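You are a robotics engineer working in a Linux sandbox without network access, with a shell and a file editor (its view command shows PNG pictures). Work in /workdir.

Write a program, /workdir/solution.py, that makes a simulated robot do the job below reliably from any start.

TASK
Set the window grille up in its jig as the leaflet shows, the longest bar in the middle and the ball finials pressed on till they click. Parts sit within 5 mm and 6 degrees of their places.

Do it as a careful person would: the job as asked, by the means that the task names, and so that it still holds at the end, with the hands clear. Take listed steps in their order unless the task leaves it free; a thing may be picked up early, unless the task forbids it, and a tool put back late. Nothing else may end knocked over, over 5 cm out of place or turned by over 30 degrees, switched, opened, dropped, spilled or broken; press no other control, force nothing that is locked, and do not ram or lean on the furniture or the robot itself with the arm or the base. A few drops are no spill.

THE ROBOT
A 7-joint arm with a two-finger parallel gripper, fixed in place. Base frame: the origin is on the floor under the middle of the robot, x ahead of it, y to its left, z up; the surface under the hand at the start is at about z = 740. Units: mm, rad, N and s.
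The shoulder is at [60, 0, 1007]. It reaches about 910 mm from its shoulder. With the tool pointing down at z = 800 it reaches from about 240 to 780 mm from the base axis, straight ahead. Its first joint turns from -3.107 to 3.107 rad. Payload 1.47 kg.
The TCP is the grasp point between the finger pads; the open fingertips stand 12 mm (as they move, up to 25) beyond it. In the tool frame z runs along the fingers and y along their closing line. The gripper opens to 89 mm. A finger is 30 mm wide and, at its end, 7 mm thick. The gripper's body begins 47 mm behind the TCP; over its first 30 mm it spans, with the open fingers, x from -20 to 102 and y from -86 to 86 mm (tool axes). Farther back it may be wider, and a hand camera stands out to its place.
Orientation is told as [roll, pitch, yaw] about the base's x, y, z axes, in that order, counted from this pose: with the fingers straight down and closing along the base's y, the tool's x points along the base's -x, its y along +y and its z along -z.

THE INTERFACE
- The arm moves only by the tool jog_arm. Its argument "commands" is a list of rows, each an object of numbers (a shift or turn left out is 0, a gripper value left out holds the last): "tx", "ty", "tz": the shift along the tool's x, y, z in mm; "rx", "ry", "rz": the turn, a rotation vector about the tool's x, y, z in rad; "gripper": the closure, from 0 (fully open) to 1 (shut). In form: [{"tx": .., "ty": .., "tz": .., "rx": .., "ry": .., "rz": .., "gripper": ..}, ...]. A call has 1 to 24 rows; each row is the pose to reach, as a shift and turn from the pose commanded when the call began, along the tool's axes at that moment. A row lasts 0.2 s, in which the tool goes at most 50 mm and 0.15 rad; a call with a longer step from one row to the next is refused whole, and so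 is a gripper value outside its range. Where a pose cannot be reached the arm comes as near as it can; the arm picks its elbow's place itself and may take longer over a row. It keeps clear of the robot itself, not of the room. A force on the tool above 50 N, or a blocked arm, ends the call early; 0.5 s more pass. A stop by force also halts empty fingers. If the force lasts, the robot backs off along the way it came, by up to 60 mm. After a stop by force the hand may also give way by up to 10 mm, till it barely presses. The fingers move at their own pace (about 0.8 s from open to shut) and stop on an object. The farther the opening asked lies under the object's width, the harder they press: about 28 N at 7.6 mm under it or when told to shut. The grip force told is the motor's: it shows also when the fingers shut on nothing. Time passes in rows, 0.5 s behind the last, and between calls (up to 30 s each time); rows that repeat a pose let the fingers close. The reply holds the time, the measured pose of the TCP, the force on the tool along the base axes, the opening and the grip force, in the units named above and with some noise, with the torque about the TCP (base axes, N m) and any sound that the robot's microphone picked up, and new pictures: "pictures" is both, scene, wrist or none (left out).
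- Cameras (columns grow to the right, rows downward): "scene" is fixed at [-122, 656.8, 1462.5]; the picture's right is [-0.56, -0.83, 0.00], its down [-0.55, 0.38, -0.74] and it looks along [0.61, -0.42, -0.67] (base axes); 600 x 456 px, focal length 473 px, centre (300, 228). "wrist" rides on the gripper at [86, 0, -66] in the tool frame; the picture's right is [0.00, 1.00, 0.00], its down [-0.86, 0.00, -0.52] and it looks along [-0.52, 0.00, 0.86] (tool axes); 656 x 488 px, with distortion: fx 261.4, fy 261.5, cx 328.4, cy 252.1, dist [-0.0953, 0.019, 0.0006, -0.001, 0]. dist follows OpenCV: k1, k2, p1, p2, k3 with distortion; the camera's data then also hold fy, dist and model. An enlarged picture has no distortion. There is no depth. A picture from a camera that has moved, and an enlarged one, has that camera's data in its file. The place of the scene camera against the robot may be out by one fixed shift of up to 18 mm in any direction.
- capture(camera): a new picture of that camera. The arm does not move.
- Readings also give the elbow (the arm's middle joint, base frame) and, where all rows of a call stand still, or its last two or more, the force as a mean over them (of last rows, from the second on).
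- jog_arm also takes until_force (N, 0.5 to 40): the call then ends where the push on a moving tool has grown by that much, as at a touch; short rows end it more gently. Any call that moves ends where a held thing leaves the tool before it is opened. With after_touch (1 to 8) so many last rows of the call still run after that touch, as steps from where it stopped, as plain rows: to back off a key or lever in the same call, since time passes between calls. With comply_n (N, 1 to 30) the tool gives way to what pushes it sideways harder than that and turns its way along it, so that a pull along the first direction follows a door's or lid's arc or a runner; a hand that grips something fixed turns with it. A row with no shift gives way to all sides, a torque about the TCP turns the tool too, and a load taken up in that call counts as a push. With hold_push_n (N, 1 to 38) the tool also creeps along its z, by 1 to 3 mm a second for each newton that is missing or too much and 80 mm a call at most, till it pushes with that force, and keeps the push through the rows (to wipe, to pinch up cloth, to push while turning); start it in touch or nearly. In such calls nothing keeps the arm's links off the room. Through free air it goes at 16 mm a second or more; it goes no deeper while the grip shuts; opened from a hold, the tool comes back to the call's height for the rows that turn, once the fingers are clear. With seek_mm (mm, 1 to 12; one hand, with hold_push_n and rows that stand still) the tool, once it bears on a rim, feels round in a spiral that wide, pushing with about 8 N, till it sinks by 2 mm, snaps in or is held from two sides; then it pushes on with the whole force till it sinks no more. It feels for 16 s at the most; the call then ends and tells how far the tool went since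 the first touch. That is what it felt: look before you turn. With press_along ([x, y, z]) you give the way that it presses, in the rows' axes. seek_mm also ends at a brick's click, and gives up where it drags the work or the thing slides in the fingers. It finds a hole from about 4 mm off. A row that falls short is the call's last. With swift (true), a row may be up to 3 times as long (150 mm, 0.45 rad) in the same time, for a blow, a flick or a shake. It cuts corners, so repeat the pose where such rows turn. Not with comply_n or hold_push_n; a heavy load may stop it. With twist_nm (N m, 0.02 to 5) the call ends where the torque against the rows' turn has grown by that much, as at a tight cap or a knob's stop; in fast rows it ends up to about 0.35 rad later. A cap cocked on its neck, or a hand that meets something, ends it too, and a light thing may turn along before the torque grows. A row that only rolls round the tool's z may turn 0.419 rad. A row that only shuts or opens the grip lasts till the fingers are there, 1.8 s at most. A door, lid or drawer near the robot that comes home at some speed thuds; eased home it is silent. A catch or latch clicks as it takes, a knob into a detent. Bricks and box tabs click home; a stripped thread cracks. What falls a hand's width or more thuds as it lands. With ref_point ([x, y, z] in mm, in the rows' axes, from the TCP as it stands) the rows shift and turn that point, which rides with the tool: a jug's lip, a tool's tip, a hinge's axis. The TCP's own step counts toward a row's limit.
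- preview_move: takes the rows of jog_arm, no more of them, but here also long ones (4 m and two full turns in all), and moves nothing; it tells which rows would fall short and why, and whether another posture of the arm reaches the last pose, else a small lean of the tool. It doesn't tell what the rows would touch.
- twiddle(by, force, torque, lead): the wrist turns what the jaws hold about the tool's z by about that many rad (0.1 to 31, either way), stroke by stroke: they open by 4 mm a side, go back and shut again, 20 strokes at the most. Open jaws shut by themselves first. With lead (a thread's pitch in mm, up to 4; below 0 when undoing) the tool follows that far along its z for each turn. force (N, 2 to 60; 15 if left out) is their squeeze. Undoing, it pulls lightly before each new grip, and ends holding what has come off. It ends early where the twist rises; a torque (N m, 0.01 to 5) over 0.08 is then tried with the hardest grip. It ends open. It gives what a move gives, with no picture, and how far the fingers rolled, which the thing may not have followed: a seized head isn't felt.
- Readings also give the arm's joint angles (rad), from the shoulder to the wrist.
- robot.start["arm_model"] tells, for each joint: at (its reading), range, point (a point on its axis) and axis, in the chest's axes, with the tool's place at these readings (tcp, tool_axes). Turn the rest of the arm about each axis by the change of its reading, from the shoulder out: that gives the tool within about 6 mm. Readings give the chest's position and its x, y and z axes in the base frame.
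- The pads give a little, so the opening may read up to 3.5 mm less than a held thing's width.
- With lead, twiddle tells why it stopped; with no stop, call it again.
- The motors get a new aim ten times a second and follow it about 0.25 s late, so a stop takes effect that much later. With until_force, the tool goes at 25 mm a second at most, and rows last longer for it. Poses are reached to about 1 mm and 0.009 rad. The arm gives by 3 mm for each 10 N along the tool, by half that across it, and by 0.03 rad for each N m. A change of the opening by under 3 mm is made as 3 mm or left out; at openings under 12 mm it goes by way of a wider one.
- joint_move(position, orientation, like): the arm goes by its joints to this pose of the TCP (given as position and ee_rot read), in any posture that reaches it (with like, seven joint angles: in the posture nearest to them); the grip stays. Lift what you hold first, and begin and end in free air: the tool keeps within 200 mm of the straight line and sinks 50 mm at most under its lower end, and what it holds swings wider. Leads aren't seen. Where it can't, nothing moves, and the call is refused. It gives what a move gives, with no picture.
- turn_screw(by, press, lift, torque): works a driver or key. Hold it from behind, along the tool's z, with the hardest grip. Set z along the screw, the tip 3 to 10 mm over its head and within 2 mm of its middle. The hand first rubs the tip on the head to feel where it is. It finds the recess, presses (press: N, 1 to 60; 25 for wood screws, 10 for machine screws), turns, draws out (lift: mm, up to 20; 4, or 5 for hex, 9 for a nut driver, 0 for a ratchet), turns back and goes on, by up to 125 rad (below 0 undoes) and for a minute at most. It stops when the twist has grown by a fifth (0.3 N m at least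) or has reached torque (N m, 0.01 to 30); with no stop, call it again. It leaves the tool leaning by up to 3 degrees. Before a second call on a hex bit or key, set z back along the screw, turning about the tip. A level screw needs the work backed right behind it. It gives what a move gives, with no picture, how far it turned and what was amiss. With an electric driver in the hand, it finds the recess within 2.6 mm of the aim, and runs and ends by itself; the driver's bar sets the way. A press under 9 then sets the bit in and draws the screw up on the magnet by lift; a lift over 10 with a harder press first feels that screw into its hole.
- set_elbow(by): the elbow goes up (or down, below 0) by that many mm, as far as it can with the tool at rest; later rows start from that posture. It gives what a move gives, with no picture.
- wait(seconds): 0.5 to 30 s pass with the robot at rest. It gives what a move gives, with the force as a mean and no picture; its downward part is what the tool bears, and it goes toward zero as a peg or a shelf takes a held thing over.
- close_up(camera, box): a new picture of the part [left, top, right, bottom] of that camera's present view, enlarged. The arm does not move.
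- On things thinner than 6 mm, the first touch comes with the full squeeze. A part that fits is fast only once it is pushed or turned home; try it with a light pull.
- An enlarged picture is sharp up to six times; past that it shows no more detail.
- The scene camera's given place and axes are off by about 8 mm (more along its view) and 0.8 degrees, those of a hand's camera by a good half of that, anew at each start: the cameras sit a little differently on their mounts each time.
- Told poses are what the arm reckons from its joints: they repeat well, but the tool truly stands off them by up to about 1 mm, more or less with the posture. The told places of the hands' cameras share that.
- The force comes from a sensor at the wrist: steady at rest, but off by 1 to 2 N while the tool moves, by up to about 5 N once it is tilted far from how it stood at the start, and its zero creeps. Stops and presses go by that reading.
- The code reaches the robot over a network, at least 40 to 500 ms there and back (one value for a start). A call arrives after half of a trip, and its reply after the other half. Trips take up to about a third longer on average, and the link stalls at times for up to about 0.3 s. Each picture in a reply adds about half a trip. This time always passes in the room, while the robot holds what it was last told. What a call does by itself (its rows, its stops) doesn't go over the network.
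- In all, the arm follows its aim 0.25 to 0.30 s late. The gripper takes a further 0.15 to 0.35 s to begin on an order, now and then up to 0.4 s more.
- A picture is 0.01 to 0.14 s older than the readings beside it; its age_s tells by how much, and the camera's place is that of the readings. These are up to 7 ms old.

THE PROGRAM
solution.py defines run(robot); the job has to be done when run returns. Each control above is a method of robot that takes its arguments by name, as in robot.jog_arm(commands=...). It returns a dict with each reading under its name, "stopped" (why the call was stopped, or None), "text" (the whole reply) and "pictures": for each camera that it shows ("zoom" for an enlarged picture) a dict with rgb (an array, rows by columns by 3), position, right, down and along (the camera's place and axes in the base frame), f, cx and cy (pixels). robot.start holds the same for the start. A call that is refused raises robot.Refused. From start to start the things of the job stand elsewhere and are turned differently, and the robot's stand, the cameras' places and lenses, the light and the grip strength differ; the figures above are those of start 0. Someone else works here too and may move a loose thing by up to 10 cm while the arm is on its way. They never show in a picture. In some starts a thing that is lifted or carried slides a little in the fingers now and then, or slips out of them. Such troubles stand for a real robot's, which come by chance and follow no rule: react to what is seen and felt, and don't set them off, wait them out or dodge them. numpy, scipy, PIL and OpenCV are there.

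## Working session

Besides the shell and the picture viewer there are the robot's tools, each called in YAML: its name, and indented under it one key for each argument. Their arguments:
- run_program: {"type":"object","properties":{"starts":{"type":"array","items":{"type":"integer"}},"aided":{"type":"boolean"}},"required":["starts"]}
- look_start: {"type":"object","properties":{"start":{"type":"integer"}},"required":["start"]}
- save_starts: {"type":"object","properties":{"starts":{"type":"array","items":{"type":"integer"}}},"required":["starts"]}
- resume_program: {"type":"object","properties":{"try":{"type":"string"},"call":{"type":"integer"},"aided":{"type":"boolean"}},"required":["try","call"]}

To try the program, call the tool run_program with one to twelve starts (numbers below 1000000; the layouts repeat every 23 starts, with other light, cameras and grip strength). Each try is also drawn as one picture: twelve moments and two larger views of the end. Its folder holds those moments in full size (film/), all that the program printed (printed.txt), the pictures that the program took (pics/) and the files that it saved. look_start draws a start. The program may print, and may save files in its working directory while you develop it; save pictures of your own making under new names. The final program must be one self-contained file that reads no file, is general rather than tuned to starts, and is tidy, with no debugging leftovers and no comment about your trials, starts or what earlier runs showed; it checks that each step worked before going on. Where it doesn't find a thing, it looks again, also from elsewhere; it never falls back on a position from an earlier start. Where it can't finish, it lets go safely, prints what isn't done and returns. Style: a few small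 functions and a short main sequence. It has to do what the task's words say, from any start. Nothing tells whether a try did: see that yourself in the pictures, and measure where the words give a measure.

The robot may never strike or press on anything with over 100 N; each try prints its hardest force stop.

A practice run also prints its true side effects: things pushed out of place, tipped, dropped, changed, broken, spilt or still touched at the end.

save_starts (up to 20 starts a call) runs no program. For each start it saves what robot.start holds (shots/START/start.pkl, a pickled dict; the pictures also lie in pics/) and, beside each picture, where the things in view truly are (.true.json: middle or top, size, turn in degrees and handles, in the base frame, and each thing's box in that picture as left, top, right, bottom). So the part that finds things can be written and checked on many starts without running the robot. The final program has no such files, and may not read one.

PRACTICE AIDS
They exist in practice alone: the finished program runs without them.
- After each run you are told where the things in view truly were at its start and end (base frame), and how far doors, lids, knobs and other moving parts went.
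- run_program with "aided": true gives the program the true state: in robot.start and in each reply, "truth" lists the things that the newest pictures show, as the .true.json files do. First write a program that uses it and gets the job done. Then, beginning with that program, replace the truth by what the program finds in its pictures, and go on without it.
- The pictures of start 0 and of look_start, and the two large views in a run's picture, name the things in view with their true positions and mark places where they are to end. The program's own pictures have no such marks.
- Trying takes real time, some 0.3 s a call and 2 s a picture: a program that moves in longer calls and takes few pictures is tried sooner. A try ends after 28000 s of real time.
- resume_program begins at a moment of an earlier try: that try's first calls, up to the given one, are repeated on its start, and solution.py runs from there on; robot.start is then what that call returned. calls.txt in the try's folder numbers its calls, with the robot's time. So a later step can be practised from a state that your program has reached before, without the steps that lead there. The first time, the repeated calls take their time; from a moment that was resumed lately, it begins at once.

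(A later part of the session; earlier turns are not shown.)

```bash
cd /workdir && ls && wc -l src/*.py hooks.py && cat src/a_geom.py src/b_shapes.py src/bb_parts.py
```

```text
__pycache__
ba.py
build.sh
cal.pkl
dev
dev_survey.py
e1.py
e2.py
e3.py
e4.py
e5.py
e6.py
grid.py
hooks.py
kin.py
lib.py
m2.py
meas.py
mont.py
mounts.pkl
pics
runs
shots
showtruth.py
solution.py
src
start0
t1.py
t10.py
t11.py
t12.py
t13.py
t14.py
t15.py
t16.py
t17.py
t18.py
t2.py
t3.py
t4.py
t5.py
t6.py
t7.py
t8.py
t9.py
v
x2.npy
xlib.py
   81 src/a_geom.py
  122 src/b_shapes.py
  121 src/bb_parts.py
  123 src/c_arm.py
  211 src/d_vision.py
  155 src/e_spot.py
  143 src/f_plan.py
  314 src/g_work.py
   31 src/h_main.py
   83 hooks.py
 1384 total
"""Builds the window grille in its jig: rail, bars, sleeves, rail, rings, rail, finials.

Everything is found with the wrist camera. Units are mm, rad and N; poses are 4 x 4 matrices.
"""
import functools
import itertools

import cv2
import numpy as np
from scipy.optimize import least_squares
from scipy.spatial import cKDTree
from scipy.spatial.distance import cdist
from scipy.spatial.transform import Rotation

UP = np.array([0.0, 0.0, 1.0])


class Trouble(Exception):
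    """A step did not go as planned."""


# ---------------------------------------------------------------- geometry

def pose(R=np.eye(3), p=(0, 0, 0)):
    T = np.eye(4)
    T[:3, :3], T[:3, 3] = R, p
    return T


def shift(x=0.0, y=0.0, z=0.0):
    return pose(p=(x, y, z))


def turn(axis, degrees):
    k = 'xyz'.index(axis)
    i, j = (k + 1) % 3, (k + 2) % 3
    T = np.eye(4)
    T[i, i] = T[j, j] = np.cos(np.radians(degrees))
    T[j, i] = np.sin(np.radians(degrees))
    T[i, j] = -T[j, i]
    return T


def inverse(T):
    return pose(T[:3, :3].T, -T[:3, :3].T @ T[:3, 3])


def apply(T, points):
    """Carries points along by a pose, or by each of a stack of poses."""
    points = np.asarray(points, float)
    moved = points @ np.swapaxes(T[..., :3, :3], -1, -2)
    return moved + (T[..., None, :3, 3] if T.ndim > 2 else T[:3, 3])


def unit(v):
    return v / np.maximum(np.linalg.norm(v, axis=-1, keepdims=True), 1e-9)


def rotvec(R):
    return Rotation.from_matrix(R).as_rotvec()


def matrix(vector):
    return Rotation.from_rotvec(vector).as_matrix()


def heading(v):
    return np.degrees(np.arctan2(v[1], v[0]))


def grid(*axes):
    return np.stack(np.meshgrid(*axes, indexing='ij'), -1).reshape(-1, len(axes))


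DOWNWARD = turn('x', 180)


def hand(yaw, tilt):
    """Fingers down with the camera toward the heading yaw, then swung by tilt so that the camera rises."""
    return turn('z', yaw) @ DOWNWARD @ turn('y', tilt)



# ---------------------------------------------------------------- shapes

class Piece:
    """A solid along z with this outline of (radius, z): round, or square and lengthened by stretch along x and y."""

    def __init__(self, outline, stretch=None, at=(0, 0), hollow=False):
        self.outline, self.stretch = np.array(outline, float), stretch
        self.at, self.hollow = np.array([*at, 0.0]), hollow

    def holds(self, points):
        across = np.abs(points - self.at)[..., :2]
        radius = np.linalg.norm(across, axis=-1) if self.stretch is None else (across - self.stretch).max(-1)
        return radius < np.interp(points[..., 2], *self.outline.T[::-1], left=-1e3, right=-1e3)

    def corners(self, r, z):
        return np.array([[1, 1, 1], [-1, 1, 1], [-1, -1, 1], [1, -1, 1]]) * [*(r + np.array(self.stretch)), z] + self.at

    def loop(self, r, z, step):
        """Points and directions all round the piece at this radius and height."""
        if self.stretch is not None:
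            corners = self.corners(r, z)
            return np.vstack([stroke(a, b, step) for a, b in zip(corners, np.roll(corners, 1, 0))])
        angle = np.linspace(0, 2 * np.pi, int(2 * np.pi * r / step) + 6, endpoint=False)
        c, s = np.cos(angle), np.sin(angle)
        return np.c_[self.at + np.c_[r * c, r * s, z + 0 * c], -s, c, 0 * c]

    def skin(self, step):
        closed = np.r_[[[0, self.outline[0, 1]]], self.outline, [[0, self.outline[-1, 1]]]]
        rows = np.vstack([closed] + [stroke(a, b, step)[:, :2] for a, b in zip(closed, closed[1:])])
        return np.vstack([self.loop(r, z, step)[:, :3] for r, z in rows])

    def rims(self):
        """Points and directions along the sharp edges."""
        slopes = unit(np.diff(self.outline, axis=0))
        sharp = np.r_[True, (slopes[1:] * slopes[:-1]).sum(1) < 0.9, True]
        rims = [self.loop(r, z, 1.5) for r, z in self.outline[sharp]]
        if self.stretch is not None:
            rims += [stroke(a, b, 1.5) for low, high in zip(self.outline, self.outline[1:])
                     for a, b in zip(self.corners(*low), self.corners(*high))]
        return np.vstack(rims)

    def curves(self):
        """Points and normals all over the round faces."""
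        if self.stretch is not None or self.hollow:
            return np.zeros((0, 6))
        r, z, dr, dz = np.vstack([stroke(a, b, 1.5) for a, b in zip(self.outline, self.outline[1:])]).T
        return np.vstack([np.c_[self.at + np.c_[r * c, r * s, z], dz * c, dz * s, -dr]
                          for c, s in ((np.cos(a), np.sin(a)) for a in np.radians(np.arange(0, 360, 5)))])


def stroke(a, b, step):
    """Evenly spaced points between a and b, each followed by the direction."""
    count = int(np.linalg.norm(b - a) / step) + 1
    return np.c_[a + np.outer((np.arange(count) + 0.5) / count, b - a), np.tile(unit(b - a), (count, 1))]


def block(x, y, z):
    half = np.abs([x[1] - x[0], y[1] - y[0]]) / 2
    return Piece([(half.min(), z[0]), (half.min(), z[1])], half - half.min(), (np.mean(x), np.mean(y)))


def slab(length, width, z, x=0, y=0):
    return block((x - length / 2, x + length / 2), (y - width / 2, y + width / 2), z)


class Shape:
    """Solid pieces less hollow ones."""

    def __init__(self, *pieces, step=1.5):
        self.pieces = pieces
        self.skins = [piece.skin(step) for piece in pieces if not piece.hollow]
        self.skin = np.vstack(self.skins)
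        self.sample = np.random.default_rng(0).permutation(self.skin)[:600]
        self.low, self.high = self.skin.min(0), self.skin.max(0)
        self.size = np.linalg.norm(self.high - self.low)

    def edges(self):
        return np.vstack([piece.rims() for piece in self.pieces]), np.vstack([piece.curves() for piece in self.pieces])

    def tree(self):
        return cKDTree(self.skin)

    def holds(self, points):
        near = ((points >= self.low) & (points <= self.high)).all(-1)
        solid, hollow = (np.any([p.holds(points[near]) for p in self.pieces if p.hollow == h], 0) for h in (0, 1))
        near[near] = solid & ~hollow
        return near


def fingertip(width):
    """How far the fingertips stand beyond the TCP at this opening."""
    return np.sqrt(56 ** 2 - (width / 2 - 9) ** 2) - 31.5


@functools.cache
def gripper(width, whole=True):
    """The hand at this opening; if not whole, only what its own camera can see of it."""
    gap, tip = width / 2, fingertip(width)
    pieces = [block((-20, 28), (-50, 50), (-77, -47))]
    for side in (np.array([1, 1]), np.array([-1, -1])):
        pieces += [block((-15, 15), side * (gap, gap + 7.5), (tip - 41, tip)),
                   block((-8.5, 8.5), side * (gap + 7.5, gap + 14), (tip - 41, tip - 9)),
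                   block((-14, 14), side * (min(gap + 1, 15 + gap / 2), gap + 24), (-47, tip - 41)),
                   block((-9, 9), side * (gap + 14, 51 + 0.42 * width), (-75, -33))]
    if whole:
        pieces += [block((-28, 34), (-50, 50), (-110, -77)), block((-38, 38), (-50, 50), (-160, -110)),
                   block((-56, -28), (-18, 18), (-122, -82)), block((68, 110), (-16, 16), (-100, -56)),
                   block((34, 90), (-12, 12), (-135, -88)), Piece([(58, -190), (58, -150)]),
                   Piece([(48, -300), (48, -190)])]
    return Shape(*pieces, step=5.0)


@functools.cache
def hand_points(width, held_width):
    """Points on the hand at this opening, with the fingers as long as they get when they close to the other width."""
    body = gripper(width).skin
    body = body + np.outer(body[:, 2] > -5, [0, 0, max(fingertip(held_width) - fingertip(width), 0)])
    return np.r_[body[body[:, 2] > -78], body[body[:, 2] <= -78][::4]]


# ---------------------------------------------------------------- the parts and the workplace

PITCH, SLACK = 58, 9
STATIONS = PITCH * np.arange(-2, 3)
JIG_TOP, SOCKET_FLOOR = 44, 14
UPRIGHT, ON_SIDE, TOPPLED = np.eye(4), turn('y', 90), turn('y', 84)


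class Kind:
    """A sort of thing: its shape, the colour it is told by, and its rests as (attitude, heights of the support)."""

    def __init__(self, name, shape, colour, rests, spins=(), grips=(), cell=3.0):
        self.name, self.shape, self.colour, self.cell = name, shape, colour, cell
        self.spins = np.array(spins)
        self.grips = [grip for grip in grips if not shape.holds(apply(inverse(grip.held), grip.points[grip.points[:, 2] < -30])).any()]
        self.rests = [shift(z=height - apply(attitude, shape.skin)[:, 2].min()) @ attitude
                      for attitude, heights in rests for height in heights]


class Thing:
    def __init__(self, kind, T):
        self.kind, self.shape, self.T, self.examined = kind, kind.shape, T, False

    @property
    def place(self):
        return self.T[:3, 3]

    @property
    def middle(self):
        return apply(self.T, (self.shape.low + self.shape.high) / 2)

    @property
    def points(self):
        return apply(self.T, self.shape.sample)


def spins(count, reversible=False):
    """The turns that leave a part looking the same."""
    return [turn('z', 360 * k / count) @ turn('y', end) for k in range(count) for end in (0, 180)[:1 + reversible]]


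class Hold:
    """A part's pose in the hand, and the width that the fingers have on it."""

    def __init__(self, held, width):
        self.held, self.width, self.points = held, width, hand_points(width + SLACK, width)

    def shortfall(self, T, terrain):
        """How far above this pose the hand has to stop."""
        depth = terrain.depths(apply(T, self.points))[:, 0].max()
        return depth + min(0.2 + depth / 10, 1.5) if depth > 0 else 0.0


class Grip(Hold):
    """A way to take a part that lies in this attitude: the pads close on the anchor and reach at most depth under it."""

    def __init__(self, attitude, width, anchor, yaw, tilt, depth, cost=0.0, beyond=0.0):
        down, tip = -hand(yaw, tilt)[2, :3], fingertip(width)
        pad, corner = np.array([0, 0, tip - 12 + beyond]), np.array([15 * np.sign(down[0]), 0, tip])
        pad += max((corner - pad) @ down - depth, 0) * down
        super().__init__(inverse(shift(*anchor) @ hand(yaw, tilt) @ shift(*-pad)) @ attitude, width)
        self.attitude, self.cost = attitude, cost


def bar_kind(name, length):
    shape = Shape(Piece([(4, -length), (5, 1 - length), (5, -12), (3.5, -10)], (0, 0)),
                  Piece([(3, -10), (3, -1.5), (1.7, 0)]))
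    grips = [Grip(UPRIGHT, 10, (0, 0, -26), 0, tilt, 30) for tilt in range(-60, 51, 10)]
    grips += [Grip(ON_SIDE, 10, (-60, 0, 0), yaw, tilt, 4) for yaw in (0, 180) for tilt in range(-50, 51, 10)]
    return Kind(name, shape, 'black', [(UPRIGHT, [SOCKET_FLOOR]), (ON_SIDE, [0, 10])], spins(4), grips)


def fixture_kind(name, length, width, *pieces):
    return Kind(name, Shape(slab(length, width, (0, 10)), *pieces), 'pale', [(UPRIGHT, [0])], cell=6.0)


SHORT_BAR, MEDIUM_BAR, LONG_BAR = bar_kind('short bar', 181), bar_kind('medium bar', 206), bar_kind('long bar', 231)
RAIL = Kind(
    'rail', Shape(slab(270, 22, (-4, 4)), *[
        Piece([(7, -4.01), (5.6, -2.6), (5.6, 2.6), (7, 4.01)], (0, 0), (x, 0), True) for x in STATIONS]),
    'steel', [(UPRIGHT, [22, 0, 10])], spins(2, True),
    [Grip(UPRIGHT, 22, (x, 0, 0), 0, tilt, depth, ((x / 40) ** 2 + abs(tilt) / 80) * (9 + abs(tilt)) / depth / 2)
     for x in (0, -20, 20, -30, 30, -40, 40) for tilt in range(-40, 41, 5) for depth in (3, 9)], cell=4.0)
SLEEVE = Kind(
    'sleeve', Shape(Piece([(10.5, -30), (10.5, -10), (12.5, -8), (12.5, -5), (11.5, -4), (11.5, 4), (12.5, 5),
                           (12.5, 8), (10.5, 10), (10.5, 30)]),
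                    Piece([(8.7, -30.01), (7.7, -29), (7.7, 29), (8.7, 30.01)], hollow=True)),
    'iron', [(UPRIGHT, [0, 10]), (ON_SIDE, [0, 10])], spins(24, True),
    [Grip(UPRIGHT, 21, (0, 0, 21), 0, tilt, 10) for tilt in (-55, -45, -38, -20, 0, 30, 55, 65)]
    + [Grip(ON_SIDE, 21, (x, 0, 0), 0, tilt, 9) for x in (-22, 22) for tilt in range(-50, 51, 10)])
RING = Kind(
    'ring', Shape(Piece([(23, -8), (23, 8)]), Piece([(19.5, -8.01), (19.5, 8.01)], hollow=True)),
    'steel', [(ON_SIDE, [0, 10]), (UPRIGHT, [0, 10])], spins(72, True),
    [Grip(ON_SIDE, 16, (0, 0, 0), 90, 0, 30, beyond=22)]
    + [Grip(ON_SIDE, 46, (0, 0, 0), 0, tilt, 8, 1) for tilt in (-35, 0, 35)]
    + [Grip(UPRIGHT, 46, (0, 0, 0), 0, tilt, 6.5) for tilt in range(-60, 61, 15)])
FINIAL = Kind(
    'finial', Shape(Piece([(11.5 * np.cos(a), 11.5 * np.sin(a)) for a in np.radians(np.arange(-60, 91, 5))]),
                    Piece([(8.3, -22.5), (9.25, -21.5), (9.25, -11), (8.3, -10)])),
    'brass', [(TOPPLED, [0, 10]), (UPRIGHT, [0])], spins(24),
    [Grip(TOPPLED, 23, (0, 0, 0), yaw + skew, tilt, 10, abs(skew) / 12) for yaw in (0, 180) for skew in (0, -20, 20)
     for tilt in (-50, -40, -30, -20, 0, 20, 30, 40, 50)]
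    + [Grip(TOPPLED, 34, (-5.5, y, 0), yaw, tilt, 8, 1) for y in (-9, 0, 9) for yaw in (90, 270) for tilt in (-35, 0, 35)]
    + [Grip(UPRIGHT, 23, (0, 0, 0), 0, tilt, 12, 4) for tilt in (-40, -20, 0, 20)])

JIG = fixture_kind('jig', 340, 79, slab(300, 43, (10, JIG_TOP)), *[
    Piece([(5.2, SOCKET_FLOOR), (5.2, JIG_TOP - 0.9), (6.1, JIG_TOP + 0.01)], (0, 0), (x, 0), True) for x in STATIONS],
    *[slab(14, 43, (JIG_TOP, 50), x) for x in (-143, 143)],
    *[slab(35, 10, (JIG_TOP, 50), x, y) for x in (-118.5, 118.5) for y in (-16.5, 16.5)])
BAR_RACK = fixture_kind('bar rack', 256, 52, slab(232, 30, (10, 44)))
RAIL_RACK = fixture_kind('rail rack', 200, 160, *[slab(11, 140, (10, 22), x) for x in (-81, 81)])
CRADLE = fixture_kind('ring cradle', 310, 40, *[slab(6, 24, (10, 15), 76.7 * k + x) for k in np.arange(-1.5, 2)
                                                for x in (-20, 20)])
PEG_BOARD = fixture_kind('peg board', 240, 40, *[Piece([(2.5, 10), (2.5, 17)], at=(48 * k, 0)) for k in range(-2, 3)])
LEAFLET = Kind('leaflet', Shape(slab(4, 420, (0, 297)), step=2.0), 'paper', [(turn('y', 33), [2])], cell=12.0)

STOCK = {LEAFLET: 1, LONG_BAR: 1, MEDIUM_BAR: 2, SHORT_BAR: 2, FINIAL: 5, RAIL: 3, RING: 4, SLEEVE: 3,
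         JIG: 1, RAIL_RACK: 1, CRADLE: 1, PEG_BOARD: 1, BAR_RACK: 1}
MAP_LOW, MAP_HIGH = np.array([-400.0, -1100.0]), np.array([1300.0, 1300.0])
```

```bash
cd /workdir && cat src/c_arm.py src/d_vision.py
```

```text
# ---------------------------------------------------------------- the arm

class Kinematics:
    """Forward and inverse kinematics for whole stacks of postures."""

    def __init__(self, start):
        model, chest = start['arm_model'], np.array(start['chest position'])
        self.at = np.array(model['at'])
        self.points, self.axes = np.array(model['point']) + chest, unit(np.array(model['axis']))
        self.tool = pose(matrix(rotvec(np.array(model['tool_axes']).T)), model['tcp'] + chest)
        self.cross = np.array([np.cross(np.eye(3), axis) for axis in self.axes])
        self.shoulder = self.points[0]
        ranges = np.array(model['range'])
        self.low = np.maximum(ranges[:, 0] + 0.15, [-9, -0.62, -1.2, 0.75, -2.4, -1.2, -9])
        self.high = np.minimum(ranges[:, 1] - 0.15, [9, 1.6, 1.2, 2.93, 2.4, 2.3, 9])

    def forward(self, q):
        """The tool's poses, and the points and axes of the joints."""
        R, t = np.tile(np.eye(3), (len(q), 1, 1)), np.zeros((len(q), 3))
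        points, axes = [], []
        for point, axis, K, angle in zip(self.points, self.axes, self.cross, (q - self.at).T[..., None, None]):
            points.append(R @ point + t)
            axes.append(R @ axis)
            R = R @ (np.eye(3) + np.sin(angle) * K + (1 - np.cos(angle)) * (K @ K))
            t = points[-1] - R @ point
        T = np.tile(np.eye(4), (len(q), 1, 1))
        T[:, :3, :3], T[:, :3, 3] = R, t
        return T @ self.tool, np.stack(points, 1), np.stack(axes, 1)

    def follow(self, goals, q, steps=14, relax=0):
        """Postures near q for the goals, and which of them get there; relax steps also ease the posture."""
        for step in range(steps + relax):
            T, points, axes = self.forward(q)
            error = np.c_[(goals - T)[:, :3, 3] / 300, rotvec(goals[:, :3, :3] @ T[:, :3, :3].swapaxes(1, 2))]
            Jt = np.concatenate([np.cross(axes, T[:, None, :3, 3] - points) / 300, axes], 2)
            J = Jt.swapaxes(1, 2)
            ease = (step < relax) * (0.6 * (np.clip(q, self.low + 0.25, self.high - 0.25) - q)
                                     - q * [0, 0, 0.15, 0, 0.02, 0, 0])
            rest = error[..., None] - J @ ease[..., None]
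            change = ease + (Jt @ np.linalg.solve(J @ Jt + 5e-4 * np.eye(6), rest))[..., 0]
            change *= np.minimum(1, 0.4 / (np.abs(change).max(1, keepdims=True) + 1e-9))
            q = np.clip(q + change, self.low, self.high)
        return q, np.linalg.norm(error, axis=1) < 0.003

    def strain(self, q):
        """How awkward the postures are."""
        near_limit = q - np.clip(q, self.low + 0.3, self.high - 0.3)
        return 8 * (near_limit ** 2).sum(-1) + q ** 2 @ [0, 0, 0.6, 0, 0.1, 0, 0.03]

    def solve(self, goals):
        """The easiest elbow-up posture for each goal, and its strain (infinite out of reach)."""
        seeds = np.array([[0, 0, 0, 2, a, 1, b] for a, b in ((0, 0), (0.5, 2), (-0.5, -2))], float)
        wrist = apply(goals, [[0, 0, -250]])[:, 0] - self.shoulder
        q = np.tile(seeds, (len(goals), 1))
        q[:, 0] = np.repeat(np.arctan2(wrist[:, 1], wrist[:, 0]), len(seeds))
        q, reached = self.follow(np.repeat(goals, len(seeds), 0), q, 8, 24)
        strain = np.where(reached, self.strain(q), np.inf).reshape(len(goals), -1)
        return q[np.arange(len(goals)) * len(seeds) + strain.argmin(1)], strain.min(1)

    def links(self, q):
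        """Points along the middle of the forearm."""
        _, points, axes = self.forward(q)
        elbow, wrist = points[:, 3], points[:, 5]
        return np.concatenate([np.linspace(a, wrist, 9, axis=1) for a in (elbow, wrist - 340 * axes[:, 4])], 1)


class Arm:
    """The robot's calls in terms of poses; aim is the pose last commanded, at the pose last measured."""

    def __init__(self, robot):
        self.robot, self.kin = robot, Kinematics(robot.start)
        self.read(robot.start)
        self.aim, self.width = self.at, self.opening

    def read(self, reply):
        R = Rotation.from_euler('xyz', reply['ee_rot']).as_matrix() @ np.diag([-1.0, 1.0, -1.0])
        self.at, self.q = pose(R, reply['position']), np.array(reply['joint angles'])
        self.opening, self.force = reply['opening'], np.array(reply['force'])
        self.text = reply['text']
        self.stopped = bool(reply['stopped']) or 'out of reach' in self.text

    def jog(self, goal, speed=150.0, rest=0, **guards):
        """Moves the tool along a straight line at that speed (mm/s); False if it is stopped on the way."""
        while True:
            start, way = self.aim, inverse(self.aim) @ goal
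            twist = np.r_[way[:3, 3], rotvec(way[:3, :3])]
            total = int(max(np.linalg.norm(twist[:3]) / (0.2 * speed), np.linalg.norm(twist[3:]) / 0.1)) + 1
            shares = np.arange(1, min(total, 24 - rest) + 1) / total
            rows = [dict(zip(('tx', 'ty', 'tz', 'rx', 'ry', 'rz'), (twist * share).tolist()))
                    for share in np.r_[shares, [shares[-1]] * rest]]
            self.read(self.robot.jog_arm(commands=rows, **guards))
            share = shares[-1]
            if self.stopped:
                share = (inverse(start) @ self.at)[:3, 3] @ twist[:3] / max(twist[:3] @ twist[:3], 1e-9)
            self.aim = start @ pose(matrix(twist[3:] * share), twist[:3] * share)
            if self.stopped and "row's line" not in self.text:
                self.aim = self.at
            if self.stopped or share == 1:
                return not self.stopped

    def swing(self, q):
        """Goes to a posture by the joints, in stretches short enough to keep to the planned way."""
        for posture in np.linspace(self.q, q, int(np.abs(q - self.q).max() / 1.1) + 2)[1:]:
            T = self.kin.forward(posture[None])[0][0]
            angles = Rotation.from_matrix(T[:3, :3] @ np.diag([-1.0, 1.0, -1.0])).as_euler('xyz')
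            try:
                self.read(self.robot.joint_move(position=T[:3, 3].tolist(), orientation=angles.tolist(),
                                                like=posture.tolist()))
                self.aim = self.at if self.stopped else T
            except self.robot.Refused:
                all(self.jog(T) for T in self.kin.forward(np.linspace(self.q, posture, 9))[0][1:])
            if self.stopped:
                raise Trouble('a move was cut short')

    def set_fingers(self, width):
        closure = float(np.clip(1 - width / 89, 0, 1))
        self.read(self.robot.jog_arm(commands=[{'gripper': closure}]))
        self.width = width

    def pause(self, seconds=0.5):
        self.read(self.robot.wait(seconds=seconds))



# ---------------------------------------------------------------- pictures

CONTRAST = np.array([[0.4, 0.4, 0.2], [1.2, 0.0, -1.2]], 'f4').T


def lens(picture):
    return np.array([[picture['f'], 0, picture['cx'] - 0.5], [0, picture.get('fy', picture['f']), picture['cy'] - 0.5],
                     [0, 0, 1]])


def camera_pose(picture):
    return pose(matrix(rotvec(np.array([picture[axis] for axis in ('right', 'down', 'along')]).T)), picture['position'])


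class View:
    """A picture of the wrist camera, rid of its distortion; mount is the camera's true pose against the told one."""

    def __init__(self, picture, tool, opening, mount=np.eye(4)):
        self.f, rgb = picture['f'], picture['rgb']
        self.K = lens(picture)
        if 'dist' in picture:
            self.K[:2, 2] *= 1.08
            maps = cv2.initUndistortRectifyMap(lens(picture), np.array(picture['dist']), None, self.K,
                                               (int(1.08 * rgb.shape[1]), int(1.08 * rgb.shape[0])), cv2.CV_32FC1)
            rgb = cv2.remap(rgb, *maps, cv2.INTER_CUBIC, borderMode=cv2.BORDER_REPLICATE)
        self.rgb = cv2.GaussianBlur(rgb.astype('f4'), (0, 0), 0.7)
        self.told = camera_pose(picture)
        self.hand, self.T = (gripper(round(opening), False), tool), self.told @ mount

    @property
    def eye(self):
        return self.T[:3, 3]

    @property
    def tint(self):
        """Each pixel's warmth and yellowness."""
        return np.log(self.rgb + 4) @ np.array([[1, 0, -1], [-0.6, 1, -0.4]], 'f4').T

    def project(self, points):
        seen = apply(inverse(self.T), points) @ self.K.T
        return np.clip(seen[..., :2] / np.maximum(seen[..., 2:], 1e-3), -2e4, 2e4).astype('f4')

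    def shows(self, points, border=4):
        pixels = self.project(points)
        return ((pixels > border) & (pixels < np.array(self.rgb.shape[1::-1]) - border)).all(-1)

    def remoteness(self, thing):
        """The distance to the thing, made greater as far as it is out of sight."""
        points = thing.points[:40]
        seen = self.shows(points) & ~hidden(points, self.eye, [self.hand])
        return np.linalg.norm(points - self.eye, axis=1).mean() / (seen.mean() + 0.01)

    def onto(self, image, low, high, cell, z):
        """The image as it falls on a rectangle at the level z; rows run along x and columns along y."""
        plane = np.array([[0, cell, low[0]], [cell, 0, low[1]], [0, 0, z], [0, 0, 1]])
        size = [int((b - a) / cell) for a, b in zip(low, high)][::-1]
        return cv2.warpPerspective(image, self.K @ inverse(self.T)[:3] @ plane, size,
                                   flags=cv2.INTER_LINEAR | cv2.WARP_INVERSE_MAP)

    def floor_points(self, z):
        """Where each pixel's line of sight meets the level z."""
        way = grid(*map(np.arange, self.rgb.shape[:2]), [1])[:, [1, 0, 2]] @ (self.T[:3, :3] @ np.linalg.inv(self.K)).T
        return (self.eye + way * (self.eye[2] - z) / np.maximum(-way[:, 2:], 1e-3)).reshape(self.rgb.shape)

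    def uncovered(self, things=()):
        """1 where the picture shows neither the hand nor one of these things."""
        mask = np.ones(self.rgb.shape[:2], 'f4')
        for shape, T in [self.hand] + [(thing.shape, thing.T) for thing in things]:
            for skin in shape.skins:
                points = apply(T, skin[::1 + len(skin) // 2000])
                pixels = self.project(points[(points - self.eye) @ self.T[:3, 2] > 15])
                if len(pixels):
                    cv2.fillConvexPoly(mask, cv2.convexHull(pixels.round().astype('i4')), 0)
        return cv2.erode(mask, np.ones((3, 3)))

    def likeness(self, colour, wood):
        """From -1 to 1, how much each pixel has that colour; wood is the tint of the bench."""
        warm, yellow = (self.tint - wood).astype('f4').transpose(2, 0, 1)
        grey = self.rgb.mean(2) + 4
        woody = np.minimum(0.14 - np.abs(warm - 0.02), 0.002 * (grey - 30)) / 0.04
        steel = (-warm - 0.15) / 0.08
        if colour in ('black', 'iron'):
            dark = (np.log(cv2.medianBlur(grey.clip(0, 255).astype('u1'), 91) / grey) - 0.33) / 0.15
            value = dark + 0.5 if colour == 'black' else np.maximum(dark, np.minimum(steel, dark + 2.5))
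        elif colour == 'paper':
            white = np.minimum((-warm - 0.1) / 0.05, (grey / np.median(np.r_[grey[woody > 0], 99]) - 1.15) / 0.1)
            value = cv2.morphologyEx(white, cv2.MORPH_CLOSE, np.ones((25, 25)))
        elif colour == 'pale':
            pale, bare = yellow + 0.01 * np.log(grey), (woody > 0) * self.uncovered()
            around = cv2.blur(pale * bare, (121, 121)) / (cv2.blur(bare, (121, 121)) + 1e-6)
            value = cv2.GaussianBlur((pale - around) * bare, (0, 0), 1.2) / 0.025
        else:
            value = {'wood': woody, 'steel': steel, 'brass': (warm + 8 * yellow - 0.52) / 0.2}[colour]
        return np.clip(value, -1, 1).astype('f4')


def calibrate(views, wood, height):
    """The camera's mount and the bench's height that make the marks on the bench coincide in all views."""
    marks, pairs = [], []
    for view in views:
        sheet = (view.eye[:2] - 480, view.eye[:2] + 480, 1.5, height)
        bare = cv2.blur(view.likeness('wood', wood), (15, 15)) * cv2.erode(view.uncovered(), np.ones((41, 41))) > 0.7
        found, looks = cv2.SIFT_create(1200, contrastThreshold=0.008).detectAndCompute(
            view.onto(view.rgb.mean(2), *sheet).astype('u1'), view.onto(bare.astype('u1'), *sheet))
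        if len(found) > 10:
            marks.append((view, np.array([[*sheet[0] + 1.5 * np.flip(f.pt), height] for f in found]), looks))
    for (a, at_a, looks_a), (b, at_b, looks_b) in itertools.combinations(marks, 2):
        best = cv2.BFMatcher().knnMatch(looks_a, looks_b, 2, mask=(cdist(at_a, at_b) < 40).astype('u1'))
        pairs += [[(v.told, apply(inverse(v.T), p)) for v, p in ((a, at_a[m[0].queryIdx]), (b, at_b[m[0].trainIdx]))]
                  for m in best if len(m) == 2 and m[0].distance < min(0.7 * m[1].distance, 260)]
    if len(pairs) < 200:
        raise Trouble('too few marks on the bench to gauge the camera by')
    told, rays = (np.array([[end[k] for end in pair] for pair in pairs[::1 + len(pairs) // 4000]]) for k in (0, 1))

    def mismatch(x):
        T = told @ pose(matrix(x[3:6] / 200), x[:3])
        way = (T[..., :3, :3] @ rays[..., None])[..., 0]
        hit = T[..., :2, 3] + way[..., :2] * (height + x[6] - T[..., 2, 3:]) / way[..., 2:]
        return (hit[:, 0] - hit[:, 1]).ravel()

    x = np.zeros(7)
    for scale in (3, 0.6):
        x = least_squares(mismatch, x, loss='cauchy', f_scale=scale).x
    return pose(matrix(x[3:6] / 200), x[:3]), height + x[6]


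# ---------------------------------------------------------------- fitting a thing's edges to pictures

def hidden(points, eye, solids):
    """Which of the points cannot be seen from the eye for one of the solids, given as (shape, pose)."""
    covered, shares = np.zeros(len(points), bool), np.linspace(0.02, 0.99, 30) ** 1.5
    for shape, T in solids:
        start, way = apply(inverse(T), points), unit(eye - points) @ T[:3, :3] + 1e-9
        walls = (np.array([[shape.low], [shape.high]]) - start) / way
        near, far = walls.min(0).max(1).clip(1.2), walls.max(0).min(1).clip(None, np.linalg.norm(eye - points, axis=1))
        hit = (near < far) & ~covered
        if hit.any():
            steps = near[hit, None] + np.outer((far - near)[hit], shares)
            covered[hit] = shape.holds(start[hit, None] + way[hit, None] * steps[..., None]).any(1)
    return covered


def outline(thing, view, others, count=900):
    """Points on the edges of the thing that the view shows, and the directions across these edges."""
    rims, curves = (np.c_[apply(thing.T, e[:, :3]), e[:, 3:] @ thing.T[:3, :3].T] for e in thing.shape.edges)
    rims[:, 3:] = np.cross(rims[:, 3:], unit(rims[:, :3] - view.eye))
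    grazed = np.abs((unit(curves[:, :3] - view.eye) * curves[:, 3:]).sum(1)) < 0.044
    edges = np.r_[rims[np.linalg.norm(rims[:, 3:], axis=1) > 0.15], curves[grazed]]
    edges = edges[view.shows(edges[:, :3])]
    points, across = np.hsplit(edges[::1 + len(edges) // count], 2)
    solids = [view.hand] + [(other.shape, other.T) for other in [thing, *others]]
    seen = ~hidden(points + 0.08 * across, view.eye, solids)
    return points[seen], unit(across[seen])


def edge_profiles(view, points, across, reach):
    """The edges in the picture up to reach mm to either side of each point: their offsets and their clearness."""
    pixel = np.linalg.norm(points - view.eye, axis=1, keepdims=True) / view.f
    step = np.maximum(0.6 * pixel, reach / 24)
    along = np.cross(across, unit(points - view.eye)) * np.maximum(1.2 * pixel, 0.35)
    line = points[:, None] + (step * np.arange(-26, 27))[..., None] * across[:, None]
    colours = sum(cv2.remap(view.rgb, view.project(line + k * along[:, None]), None, cv2.INTER_LINEAR,
                            borderMode=cv2.BORDER_REPLICATE) for k in (-1, 0, 1)) / 3
    slope = np.linalg.norm((colours[:, 2:] - colours[:, :-2]) @ CONTRAST, axis=2)
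    left, mid, right = slope[:, :-2], slope[:, 1:-1], slope[:, 2:]
    peak = (mid > left) & (mid >= right)
    offsets = np.arange(-24, 25) + peak * 0.5 * (right - left) / np.maximum(2 * mid - left - right, 1e-6)
    return offsets * step, peak * mid ** 2 / (mid ** 2 + (2 + 3 * np.median(slope)) ** 2), pixel


def align(thing, views, others, spread, axes, moved, reach, search):
    """One linear step of a fit: the shift and turn (along axes) that lay the edges on the pictures', and the match."""
    rows = []
    for view in views:
        points, across = outline(thing, view, others, 1200 // len(views))
        if len(points) > 15:
            levers = np.c_[across @ axes, np.cross(points - thing.place, across) @ axes]
            rows.append((levers, *edge_profiles(view, points, across, reach)))
    if not rows:
        return np.zeros(6), 0.0
    J, offsets, clear, pixel = (np.concatenate(column) for column in zip(*rows))
    x, blur = np.zeros(6), np.hypot(reach / 7, pixel)
    if search:
        tries = np.random.default_rng(0).normal(size=(3000, 6)) * spread * np.linspace(0, 1.3, 3000)[:, None]
        bins = np.linspace(-reach, reach, 33)
        votes = np.array([(clear * np.exp(-0.5 * ((offsets - b) / blur) ** 2)).max(1) for b in bins])
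        votes[[0, -1]] = votes.mean()
        cells = np.clip(tries @ J.T / reach * 16 + 16.5, 0, 32).astype(int)
        x = tries[np.argmax(votes[cells, np.arange(len(J))].mean(1) - 0.004 * ((tries / spread) ** 2).sum(1))]
    for width in np.geomspace(reach / 5, 0.2, 10):
        weights = clear * np.exp(-0.5 * ((offsets - (J @ x)[:, None]) / np.hypot(width, 0.7 * pixel)) ** 2)
        total = weights.sum(1) + 1e-9
        trust = total / (total + 0.25) * 40 / len(J) / (0.15 + 0.3 * pixel[:, 0]) ** 2
        x = np.linalg.solve(J.T * trust @ J + np.diag(spread ** -2),
                            J.T * trust @ ((weights * offsets).sum(1) / total) - moved / spread ** 2)
    return x, weights.max(1).mean()


def fit(thing, views, others, shifts, turns, axes=np.eye(3)):
    """Moves the thing to where the views show it, by about these shifts (mm) and turns (degrees) along the axes.

    Returns how well its edges then match, from 0 to 1.
    """
    spread, moved = np.r_[shifts, np.radians(turns)] + 1e-6, np.zeros(6)
    wide = np.clip(2.2 * max(max(shifts), spread[3:].max() * thing.shape.size / 2), 2.5, 30)
    for reach, search in ((wide, True), (max(wide / 3, 2), wide > 9), (1.5, False)):
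        x, match = align(thing, views, others, spread, axes, moved, reach, search)
        thing.T, moved = pose(matrix(axes @ x[3:]) @ thing.T[:3, :3], thing.place + axes @ x[:3]), moved + x
    return match
```

```bash
cd /workdir && cat src/e_spot.py src/f_plan.py
```

```text
# ---------------------------------------------------------------- spotting things in several pictures

class Hull:
    """How far the views agree that a colour fills the points of a region, from -1 to 1."""

    def __init__(self, views, weights, colour, wood, low, high, cell):
        self.views, self.region, self.images, self.levels = views, (low, high, cell), [], {}
        for view, weight in zip(views, weights):
            likeness = view.likeness(colour, wood)
            self.images.append(np.dstack([np.minimum(likeness, 1.5 * likeness) * weight, weight]).astype('f4'))

    def level(self, z):
        if z not in self.levels:
            total = sum(view.onto(image, *self.region, z) for view, image in zip(self.views, self.images))
            self.levels[z] = np.maximum(total[..., 0] / np.maximum(total[..., 1], 1), -1)
        return self.levels[z]


@functools.cache
def stencil(kind, rest):
    """Points in a thing and points around it as it rests on the bench, on a few levels."""
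    T, gap = kind.rests[rest], 1.6 * kind.cell
    skin = apply(T, kind.shape.skin)
    low, high = skin.min(0), skin.max(0)
    bottom = max(low[2], JIG_TOP * (high[2] > 100))
    heights = np.arange(3 * ((high[2] - 1) // 3), bottom, -3 * np.ceil((high[2] - bottom) / 24))
    points = grid(*(np.arange(low[k] - 2 * gap, high[k] + 2 * gap, kind.cell / 3) for k in (0, 1)),
                  np.r_[heights[0] + 9 * np.arange(1, 3), heights])
    points = np.random.default_rng(0).permutation(points)[:60000]
    solid = kind.shape.holds(apply(inverse(T), points))
    away = cKDTree(skin).query(points, distance_upper_bound=2 * gap)[0]
    return points[solid][:160], points[~solid & (away > gap) & (away < 2 * gap)][:160]


def spot(kind, hull, height, allowed):
    """Scores and poses for things of this kind, best first; allowed tells at which places they can be."""
    low, _, cell = hull.region
    found = []
    for rest, T in enumerate(kind.rests):
        inner, outer = stencil(kind, rest)
        points = np.r_[inner, outer]
        heights, storey = np.unique(points[:, 2], return_inverse=True)
        radii = np.linalg.norm(points[:, :2], axis=1)
        pad, core = int(radii.max() / cell) + 2, radii[:len(inner)].argmin()
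        volume = np.pad([hull.level(height + z) for z in heights], ((0, 0), (pad, pad), (pad, pad)))
        near = np.ones((2 * int(max(radii[core], kind.shape.size / 16) / cell + 1) + 1,) * 2)
        cells = np.argwhere(cv2.dilate(hull.level(height + inner[core, 2]), near) > 0.2)
        cells = cells[allowed(low + cells * cell)]
        starts = (cells + pad) @ [volume.shape[2], 1]
        yaws = np.linspace(0, 360, int(4 * radii.max() / cell), endpoint=False)
        scores = np.zeros((len(yaws), len(cells)), 'f4')
        for yaw, score in zip(yaws, scores):
            x, y, _ = np.round(apply(turn('z', yaw), points) / cell).astype(int).T
            steps = (storey * volume.shape[1] + x) * volume.shape[2] + y
            likely = volume.ravel()[steps[:20, None] + starts].mean(0) > 0.1
            values = volume.ravel()[steps[:, None] + starts[likely]]
            score[likely] = values[:len(inner)].mean(0) - values[len(inner):].clip(0).mean(0)
        found += [(score - 0.03 * rest, shift(*low + at * cell, height) @ turn('z', yaws[k]) @ T)
                  for score, k, at in zip(scores.max(0), scores.argmax(0), cells) if score > 0.1]
    return sorted(found, key=lambda entry: -entry[0])


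def clash(a, b):
    """Whether two things would take up the same room."""
    if np.linalg.norm(a.place - b.place) > a.shape.size + b.shape.size:
        return False
    points = apply(inverse(b.T), a.points[:200])
    margin = 2 * a.kind.cell
    return np.mean(b.shape.tree.query(points, distance_upper_bound=margin)[0] < margin) > 0.3


class Bench:
    """What is known of the workplace: the bench itself, and the things that are fixed, loose or mounted."""

    def __init__(self, views, height):
        sheet = ((250, -400), (700, 600), 6, height)
        tints = np.concatenate([v.onto(v.tint, *sheet)[v.onto(v.uncovered(), *sheet) > 0.99] for v in views])
        self.wood = np.median(tints[np.abs(tints - np.median(tints, 0))[:, 0] < 0.12], 0)
        self.mount, self.height = np.eye(4), height
        self.fixtures, self.loose, self.mounted, self.mistakes = [], [], [], []
        self.find_top(views)

    @property
    def things(self):
        return self.fixtures + self.loose + self.mounted

    def terrain(self, more=(), without=()):
        return Terrain([thing for thing in self.things + list(more) if thing not in without], self.height)

    def around(self, thing):
        return [other for other in self.things if other is not thing]

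    def gauge(self, views):
        """Finds out how the camera sits on the hand and where exactly the bench's top is."""
        self.mount, self.height = calibrate(views, self.wood, self.height)
        for view in views:
            view.T = view.told @ self.mount
        self.find_top(views)

    def find_top(self, views):
        """Maps how far each place lies inside the bench's edge."""
        weights = [view.uncovered() * self.sharpness(view) for view in views]
        hull = Hull(views, weights, 'wood', self.wood, MAP_LOW, MAP_HIGH, 5.0)
        wood = cv2.medianBlur((hull.level(self.height) > 0.15).astype('u1'), 7)
        wood = cv2.morphologyEx(wood, cv2.MORPH_OPEN, cv2.getStructuringElement(cv2.MORPH_ELLIPSE, (11, 11)))
        outlines = cv2.findContours(wood, cv2.RETR_EXTERNAL, cv2.CHAIN_APPROX_SIMPLE)[0]
        if not outlines:
            raise Trouble('no bench is to be seen')
        corners = cv2.boxPoints(cv2.minAreaRect(max(outlines, key=cv2.contourArea))).round().astype('i4')
        self.top = 5 * cv2.distanceTransform(cv2.fillConvexPoly(0 * wood, corners, 1), cv2.DIST_L2, 5)

    def sharpness(self, view):
        return np.minimum(500 ** 2 / ((view.floor_points(self.height) - view.eye) ** 2).sum(2), 1).astype('f4')

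    def inset(self, places):
        cells = np.clip(np.round((places[..., :2] - MAP_LOW) / 5), 0, np.array(self.top.shape) - 1).astype(int)
        return self.top[cells[..., 0], cells[..., 1]]

    def missing(self, kind):
        return STOCK[kind] - sum(thing.kind is kind for thing in self.things)

    def find(self, views):
        """Looks in the views for all that is missing."""
        cells = np.argwhere(self.top)
        low, high = MAP_LOW + 5 * cells.min(0), MAP_LOW + 5 * cells.max(0)
        anywhere = [self.sharpness(view) for view in views]
        on_top = [self.inset(view.floor_points(self.height)) > 5 for view in views]
        for colour, kinds in itertools.groupby(filter(self.missing, STOCK), lambda kind: kind.colour):
            known, kinds = [thing for thing in self.things if thing.kind.colour != 'pale'], list(kinds)
            weights = (view.uncovered(known) * sharp * (top | (colour == 'paper'))
                       for view, sharp, top in zip(views, anywhere, on_top))
            hull = Hull(views, weights, colour, self.wood, low, high, min(kind.cell for kind in kinds))
            for kind in kinds:
                (self.loose if kind.grips else self.fixtures).extend(self.best(kind, self.missing(kind), hull))
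            del hull

    def best(self, kind, count, hull):
        """The likeliest things of one kind, told by their colour and then by their edges."""
        taken = [thing for thing in self.things if (thing.kind.colour == 'pale') == (kind.colour == 'pale')]
        taken, rated = taken + [thing for thing in self.mistakes if thing.kind is kind], []
        for score, T in spot(kind, hull, self.height, lambda at: (self.inset(at) > 8) & (np.hypot(*at.T) < 1000)):
            thing = Thing(kind, T)
            if len(rated) == count + 2 or (score < 0.25 and kind.grips):
                break
            if not any(clash(thing, other) for other in taken):
                taken.append(Thing(kind, T))
                yaw = min(25, np.degrees(2.6 * kind.cell / kind.shape.size))
                views = sorted(hull.views, key=lambda view: view.remoteness(thing))[:5]
                match = fit(thing, views, self.things, (0.7 * kind.cell, 0.7 * kind.cell, 1.5), (0.5, 0.5, yaw))
                rated.append((score + match, thing))
                thing.note = (score, match)
        self.rated = sorted(rated, key=lambda entry: -entry[0])
        return [thing for _, thing in sorted(rated, key=lambda entry: -entry[0])[:count]]


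# ---------------------------------------------------------------- keeping clear of things

class Terrain:
    """The heights of all that stands in the way, widened by margins of 1.5, 3, 6, 12 and 24 mm."""

    def __init__(self, things, height):
        tops, levels = np.zeros(((MAP_HIGH - MAP_LOW) / 1.5).astype(int), 'f4'), []
        self.height, self.last = height, np.array(tops.shape) - 1
        for thing in things:
            points = apply(thing.T, thing.shape.skin)
            np.maximum.at(tops, self.cells(points), points[:, 2].astype('f4'))
        for step in range(1, 17):
            tops = cv2.dilate(tops, cv2.getStructuringElement((cv2.MORPH_CROSS, cv2.MORPH_RECT)[step % 2], (3, 3)))
            if step in (1, 2, 4, 8, 16):
                levels.append(np.maximum(tops + 0.6 * step, height + 0.6))
        self.levels = np.dstack(levels)

    def cells(self, points):
        return tuple(np.moveaxis(np.clip(np.round((points[..., :2] - MAP_LOW) / 1.5), 0, self.last).astype(int), -1, 0))

    def depths(self, points):
        """How far each point lies under each of the levels."""
        return self.levels[self.cells(points)] - points[..., 2:]

    def headroom(self, points):
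        """How far the points have to rise before they can travel, also over small parts that have strayed."""
        return max(self.depths(points)[..., 3].max(), self.height + 55 - points[..., 2].min())

    def crowding(self, points):
        """How hemmed in the points are: infinitely, if they would hit something."""
        counts = (self.depths(points) > 0).sum(0)
        return np.inf if counts[0] else np.sqrt(counts[1:]) @ [0.5, 0.12, 0.04, 0.015]


class Pilot(Arm):
    """An arm that finds its own way; load holds points on the carried part, in the tool's frame."""

    def __init__(self, robot):
        super().__init__(robot)
        self.load, self.wrist = np.zeros((0, 3)), robot.start['pictures']['wrist']
        self.camera = inverse(self.at) @ camera_pose(self.wrist)

    @property
    def points(self):
        return np.r_[hand_points(round(self.opening), round(self.opening)), self.load]

    def apart(self, points):
        """Whether the points keep away from the robot's own column."""
        return np.linalg.norm(points[..., :2] - self.kin.shoulder[:2], axis=-1).min() > 110

    def links_free(self, q, terrain):
        around = np.array([[0, 0, -60], [40, 0, -40], [-40, 0, -40], [0, 40, -40], [0, -40, -40]])
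        return terrain.depths(self.kin.links(q)[:, :, None] + around)[..., 4].max((1, 2)) < 0

    def rate(self, poses, points, terrain, rise=0.0):
        """The posture for each pose of the tool, and the cost of getting there from rise mm above."""
        costs, highs, postures = np.full(len(poses), np.inf), np.array(poses), np.zeros((len(poses), 7))
        for k, (T, spots) in enumerate(zip(poses, itertools.cycle(points))):
            if T[2, 2] < -0.25 and self.apart(spots := apply(T, spots)):
                costs[k] = terrain.crowding(spots) + 1 + T[2, 2]
                highs[k, 2, 3] += max(rise, terrain.headroom(spots[::3]) + 12)
        free = np.isfinite(costs)
        if free.any():
            postures[free], strain = self.kin.solve(np.array(poses)[free])
            above, reached = self.kin.follow(highs[free], postures[free])
            reached &= self.links_free(postures[free], terrain)
            costs[free] += np.where(reached, np.maximum(strain, self.kin.strain(above)), np.inf)
        return postures, costs

    def passable(self, a, b, terrain):
        postures = np.linspace(a, b, int(np.abs(a - b).max() / 0.02) + 2)
        points = apply(self.kin.forward(postures)[0], self.points[::3])
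        return terrain.headroom(points) < 0 and self.apart(points) and self.links_free(postures, terrain).all()

    def detours(self, q, terrain):
        """Postures higher up and nearer in that can be reached from q."""
        T = self.kin.forward(q[None])[0][0]
        inward = unit((self.kin.shoulder - T[:3, 3]) * [1, 1, 0])
        goals = np.array([shift(*UP * up + inward * pull) @ T for up in (0, 40, 90, 160, 240, 330, 430)
                          for pull in (0, 80, 200, -100)])
        postures, reached = self.kin.follow(goals, np.tile(q, (len(goals), 1)), 8, 10)
        return [q] + [posture for posture in postures[reached] if self.passable(q, posture, terrain)]

    def rise(self, terrain):
        """Lifts the tool straight up until it is clear of everything."""
        lift = terrain.headroom(apply(self.at, self.points)) + 12
        if lift > 5 and not self.jog(shift(z=lift) @ self.aim, 100):
            raise Trouble('the hand was stopped on its way up')

    def go(self, T, q, terrain):
        """Takes the tool to a pose, in a posture like q, over the top of all that is in between."""
        self.rise(terrain)
        high = shift(z=max(terrain.headroom(apply(T, self.points)) + 12, 0)) @ T
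        end = self.kin.follow(high[None], q[None])[0][0]
        ways = [[self.q, end]]
        if not self.passable(self.q, end, terrain):
            ways = [[self.q, a, b, end] for a in self.detours(self.q, terrain) for b in self.detours(end, terrain)]
            ways.sort(key=lambda way: np.linalg.norm(np.diff(way, axis=0), axis=1).sum())
            ways = (way for way in ways if self.passable(way[1], way[2], terrain))
        way = next(iter(ways), None)
        if way is None:
            raise Trouble('there is no free way for the arm')
        for posture in way[1:]:
            if np.abs(posture - self.q).max() > 0.015:
                self.swing(posture)
        if np.abs(self.aim - T).max() > 0.01 and not self.jog(T, 80):
            raise Trouble('the hand was stopped on its way down')

    def settle(self, T):
        """Nudges the tool until it is measured at this pose."""
        for _ in range(2):
            if not self.jog(T @ inverse(self.at) @ self.aim, 40, rest=1):
                raise Trouble('the hand was stopped on its way down')

    def face(self, point, sight, distance, terrain):
        """Brings the camera to look at a point from about that far, as nearly along sight as it can."""
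        poses = np.array([hand(yaw, tilt) for yaw in range(0, 360, 15) for tilt in range(-45, 61, 15)] * 3)
        cameras, extra = poses @ self.camera, np.repeat([0, 50, 120], len(poses) // 3)
        sights = cameras[:, :3, :3] @ unit(np.array([0, -0.15, 1]))
        poses[:, :3, 3] = point - sights * (distance + extra[:, None]) - cameras[:, :3, 3]
        wishes = 6 * np.linalg.norm(sights - unit(sight), axis=1) + extra / 80
        best = wishes.argsort()[:120]
        postures, costs = self.rate(poses[best], [np.r_[self.points[::2], self.points[::6] + [0, 0, 20]]], terrain)
        k = np.argmin(costs + wishes[best])
        if not np.isfinite(costs[k]):
            raise Trouble('there is nowhere to look from')
        self.go(poses[best][k], postures[k], terrain)

    def view(self, mount=np.eye(4), points=None):
        """A picture of the wrist camera, enlarged round the points if there are any."""
        self.pause()
        if points is None:
            return View(self.robot.capture(camera='wrist')['pictures']['wrist'], self.at, self.opening, mount)
        seen = apply(inverse(self.at @ self.camera @ mount), points)
        seen = np.c_[np.clip(seen[:, :2] / seen[:, 2:].clip(1), -1.4, 1.4), np.ones(len(seen))]
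        pixels = cv2.projectPoints(seen, np.zeros(3), np.zeros(3), lens(self.wrist), np.array(self.wrist['dist']))[0][:, 0]
        size = np.array(self.wrist['rgb'].shape[1::-1])
        half = size / 2 * np.clip(((np.ptp(pixels, axis=0) + 40) / size).max(), 0.17, 0.8)
        middle = np.clip((pixels.min(0) + pixels.max(0)) / 2, half, size - half)
        box = np.r_[middle - half, middle + half].round().astype(int).tolist()
        return View(self.robot.close_up(camera='wrist', box=box)['pictures']['zoom'], self.at, self.opening, mount)
```

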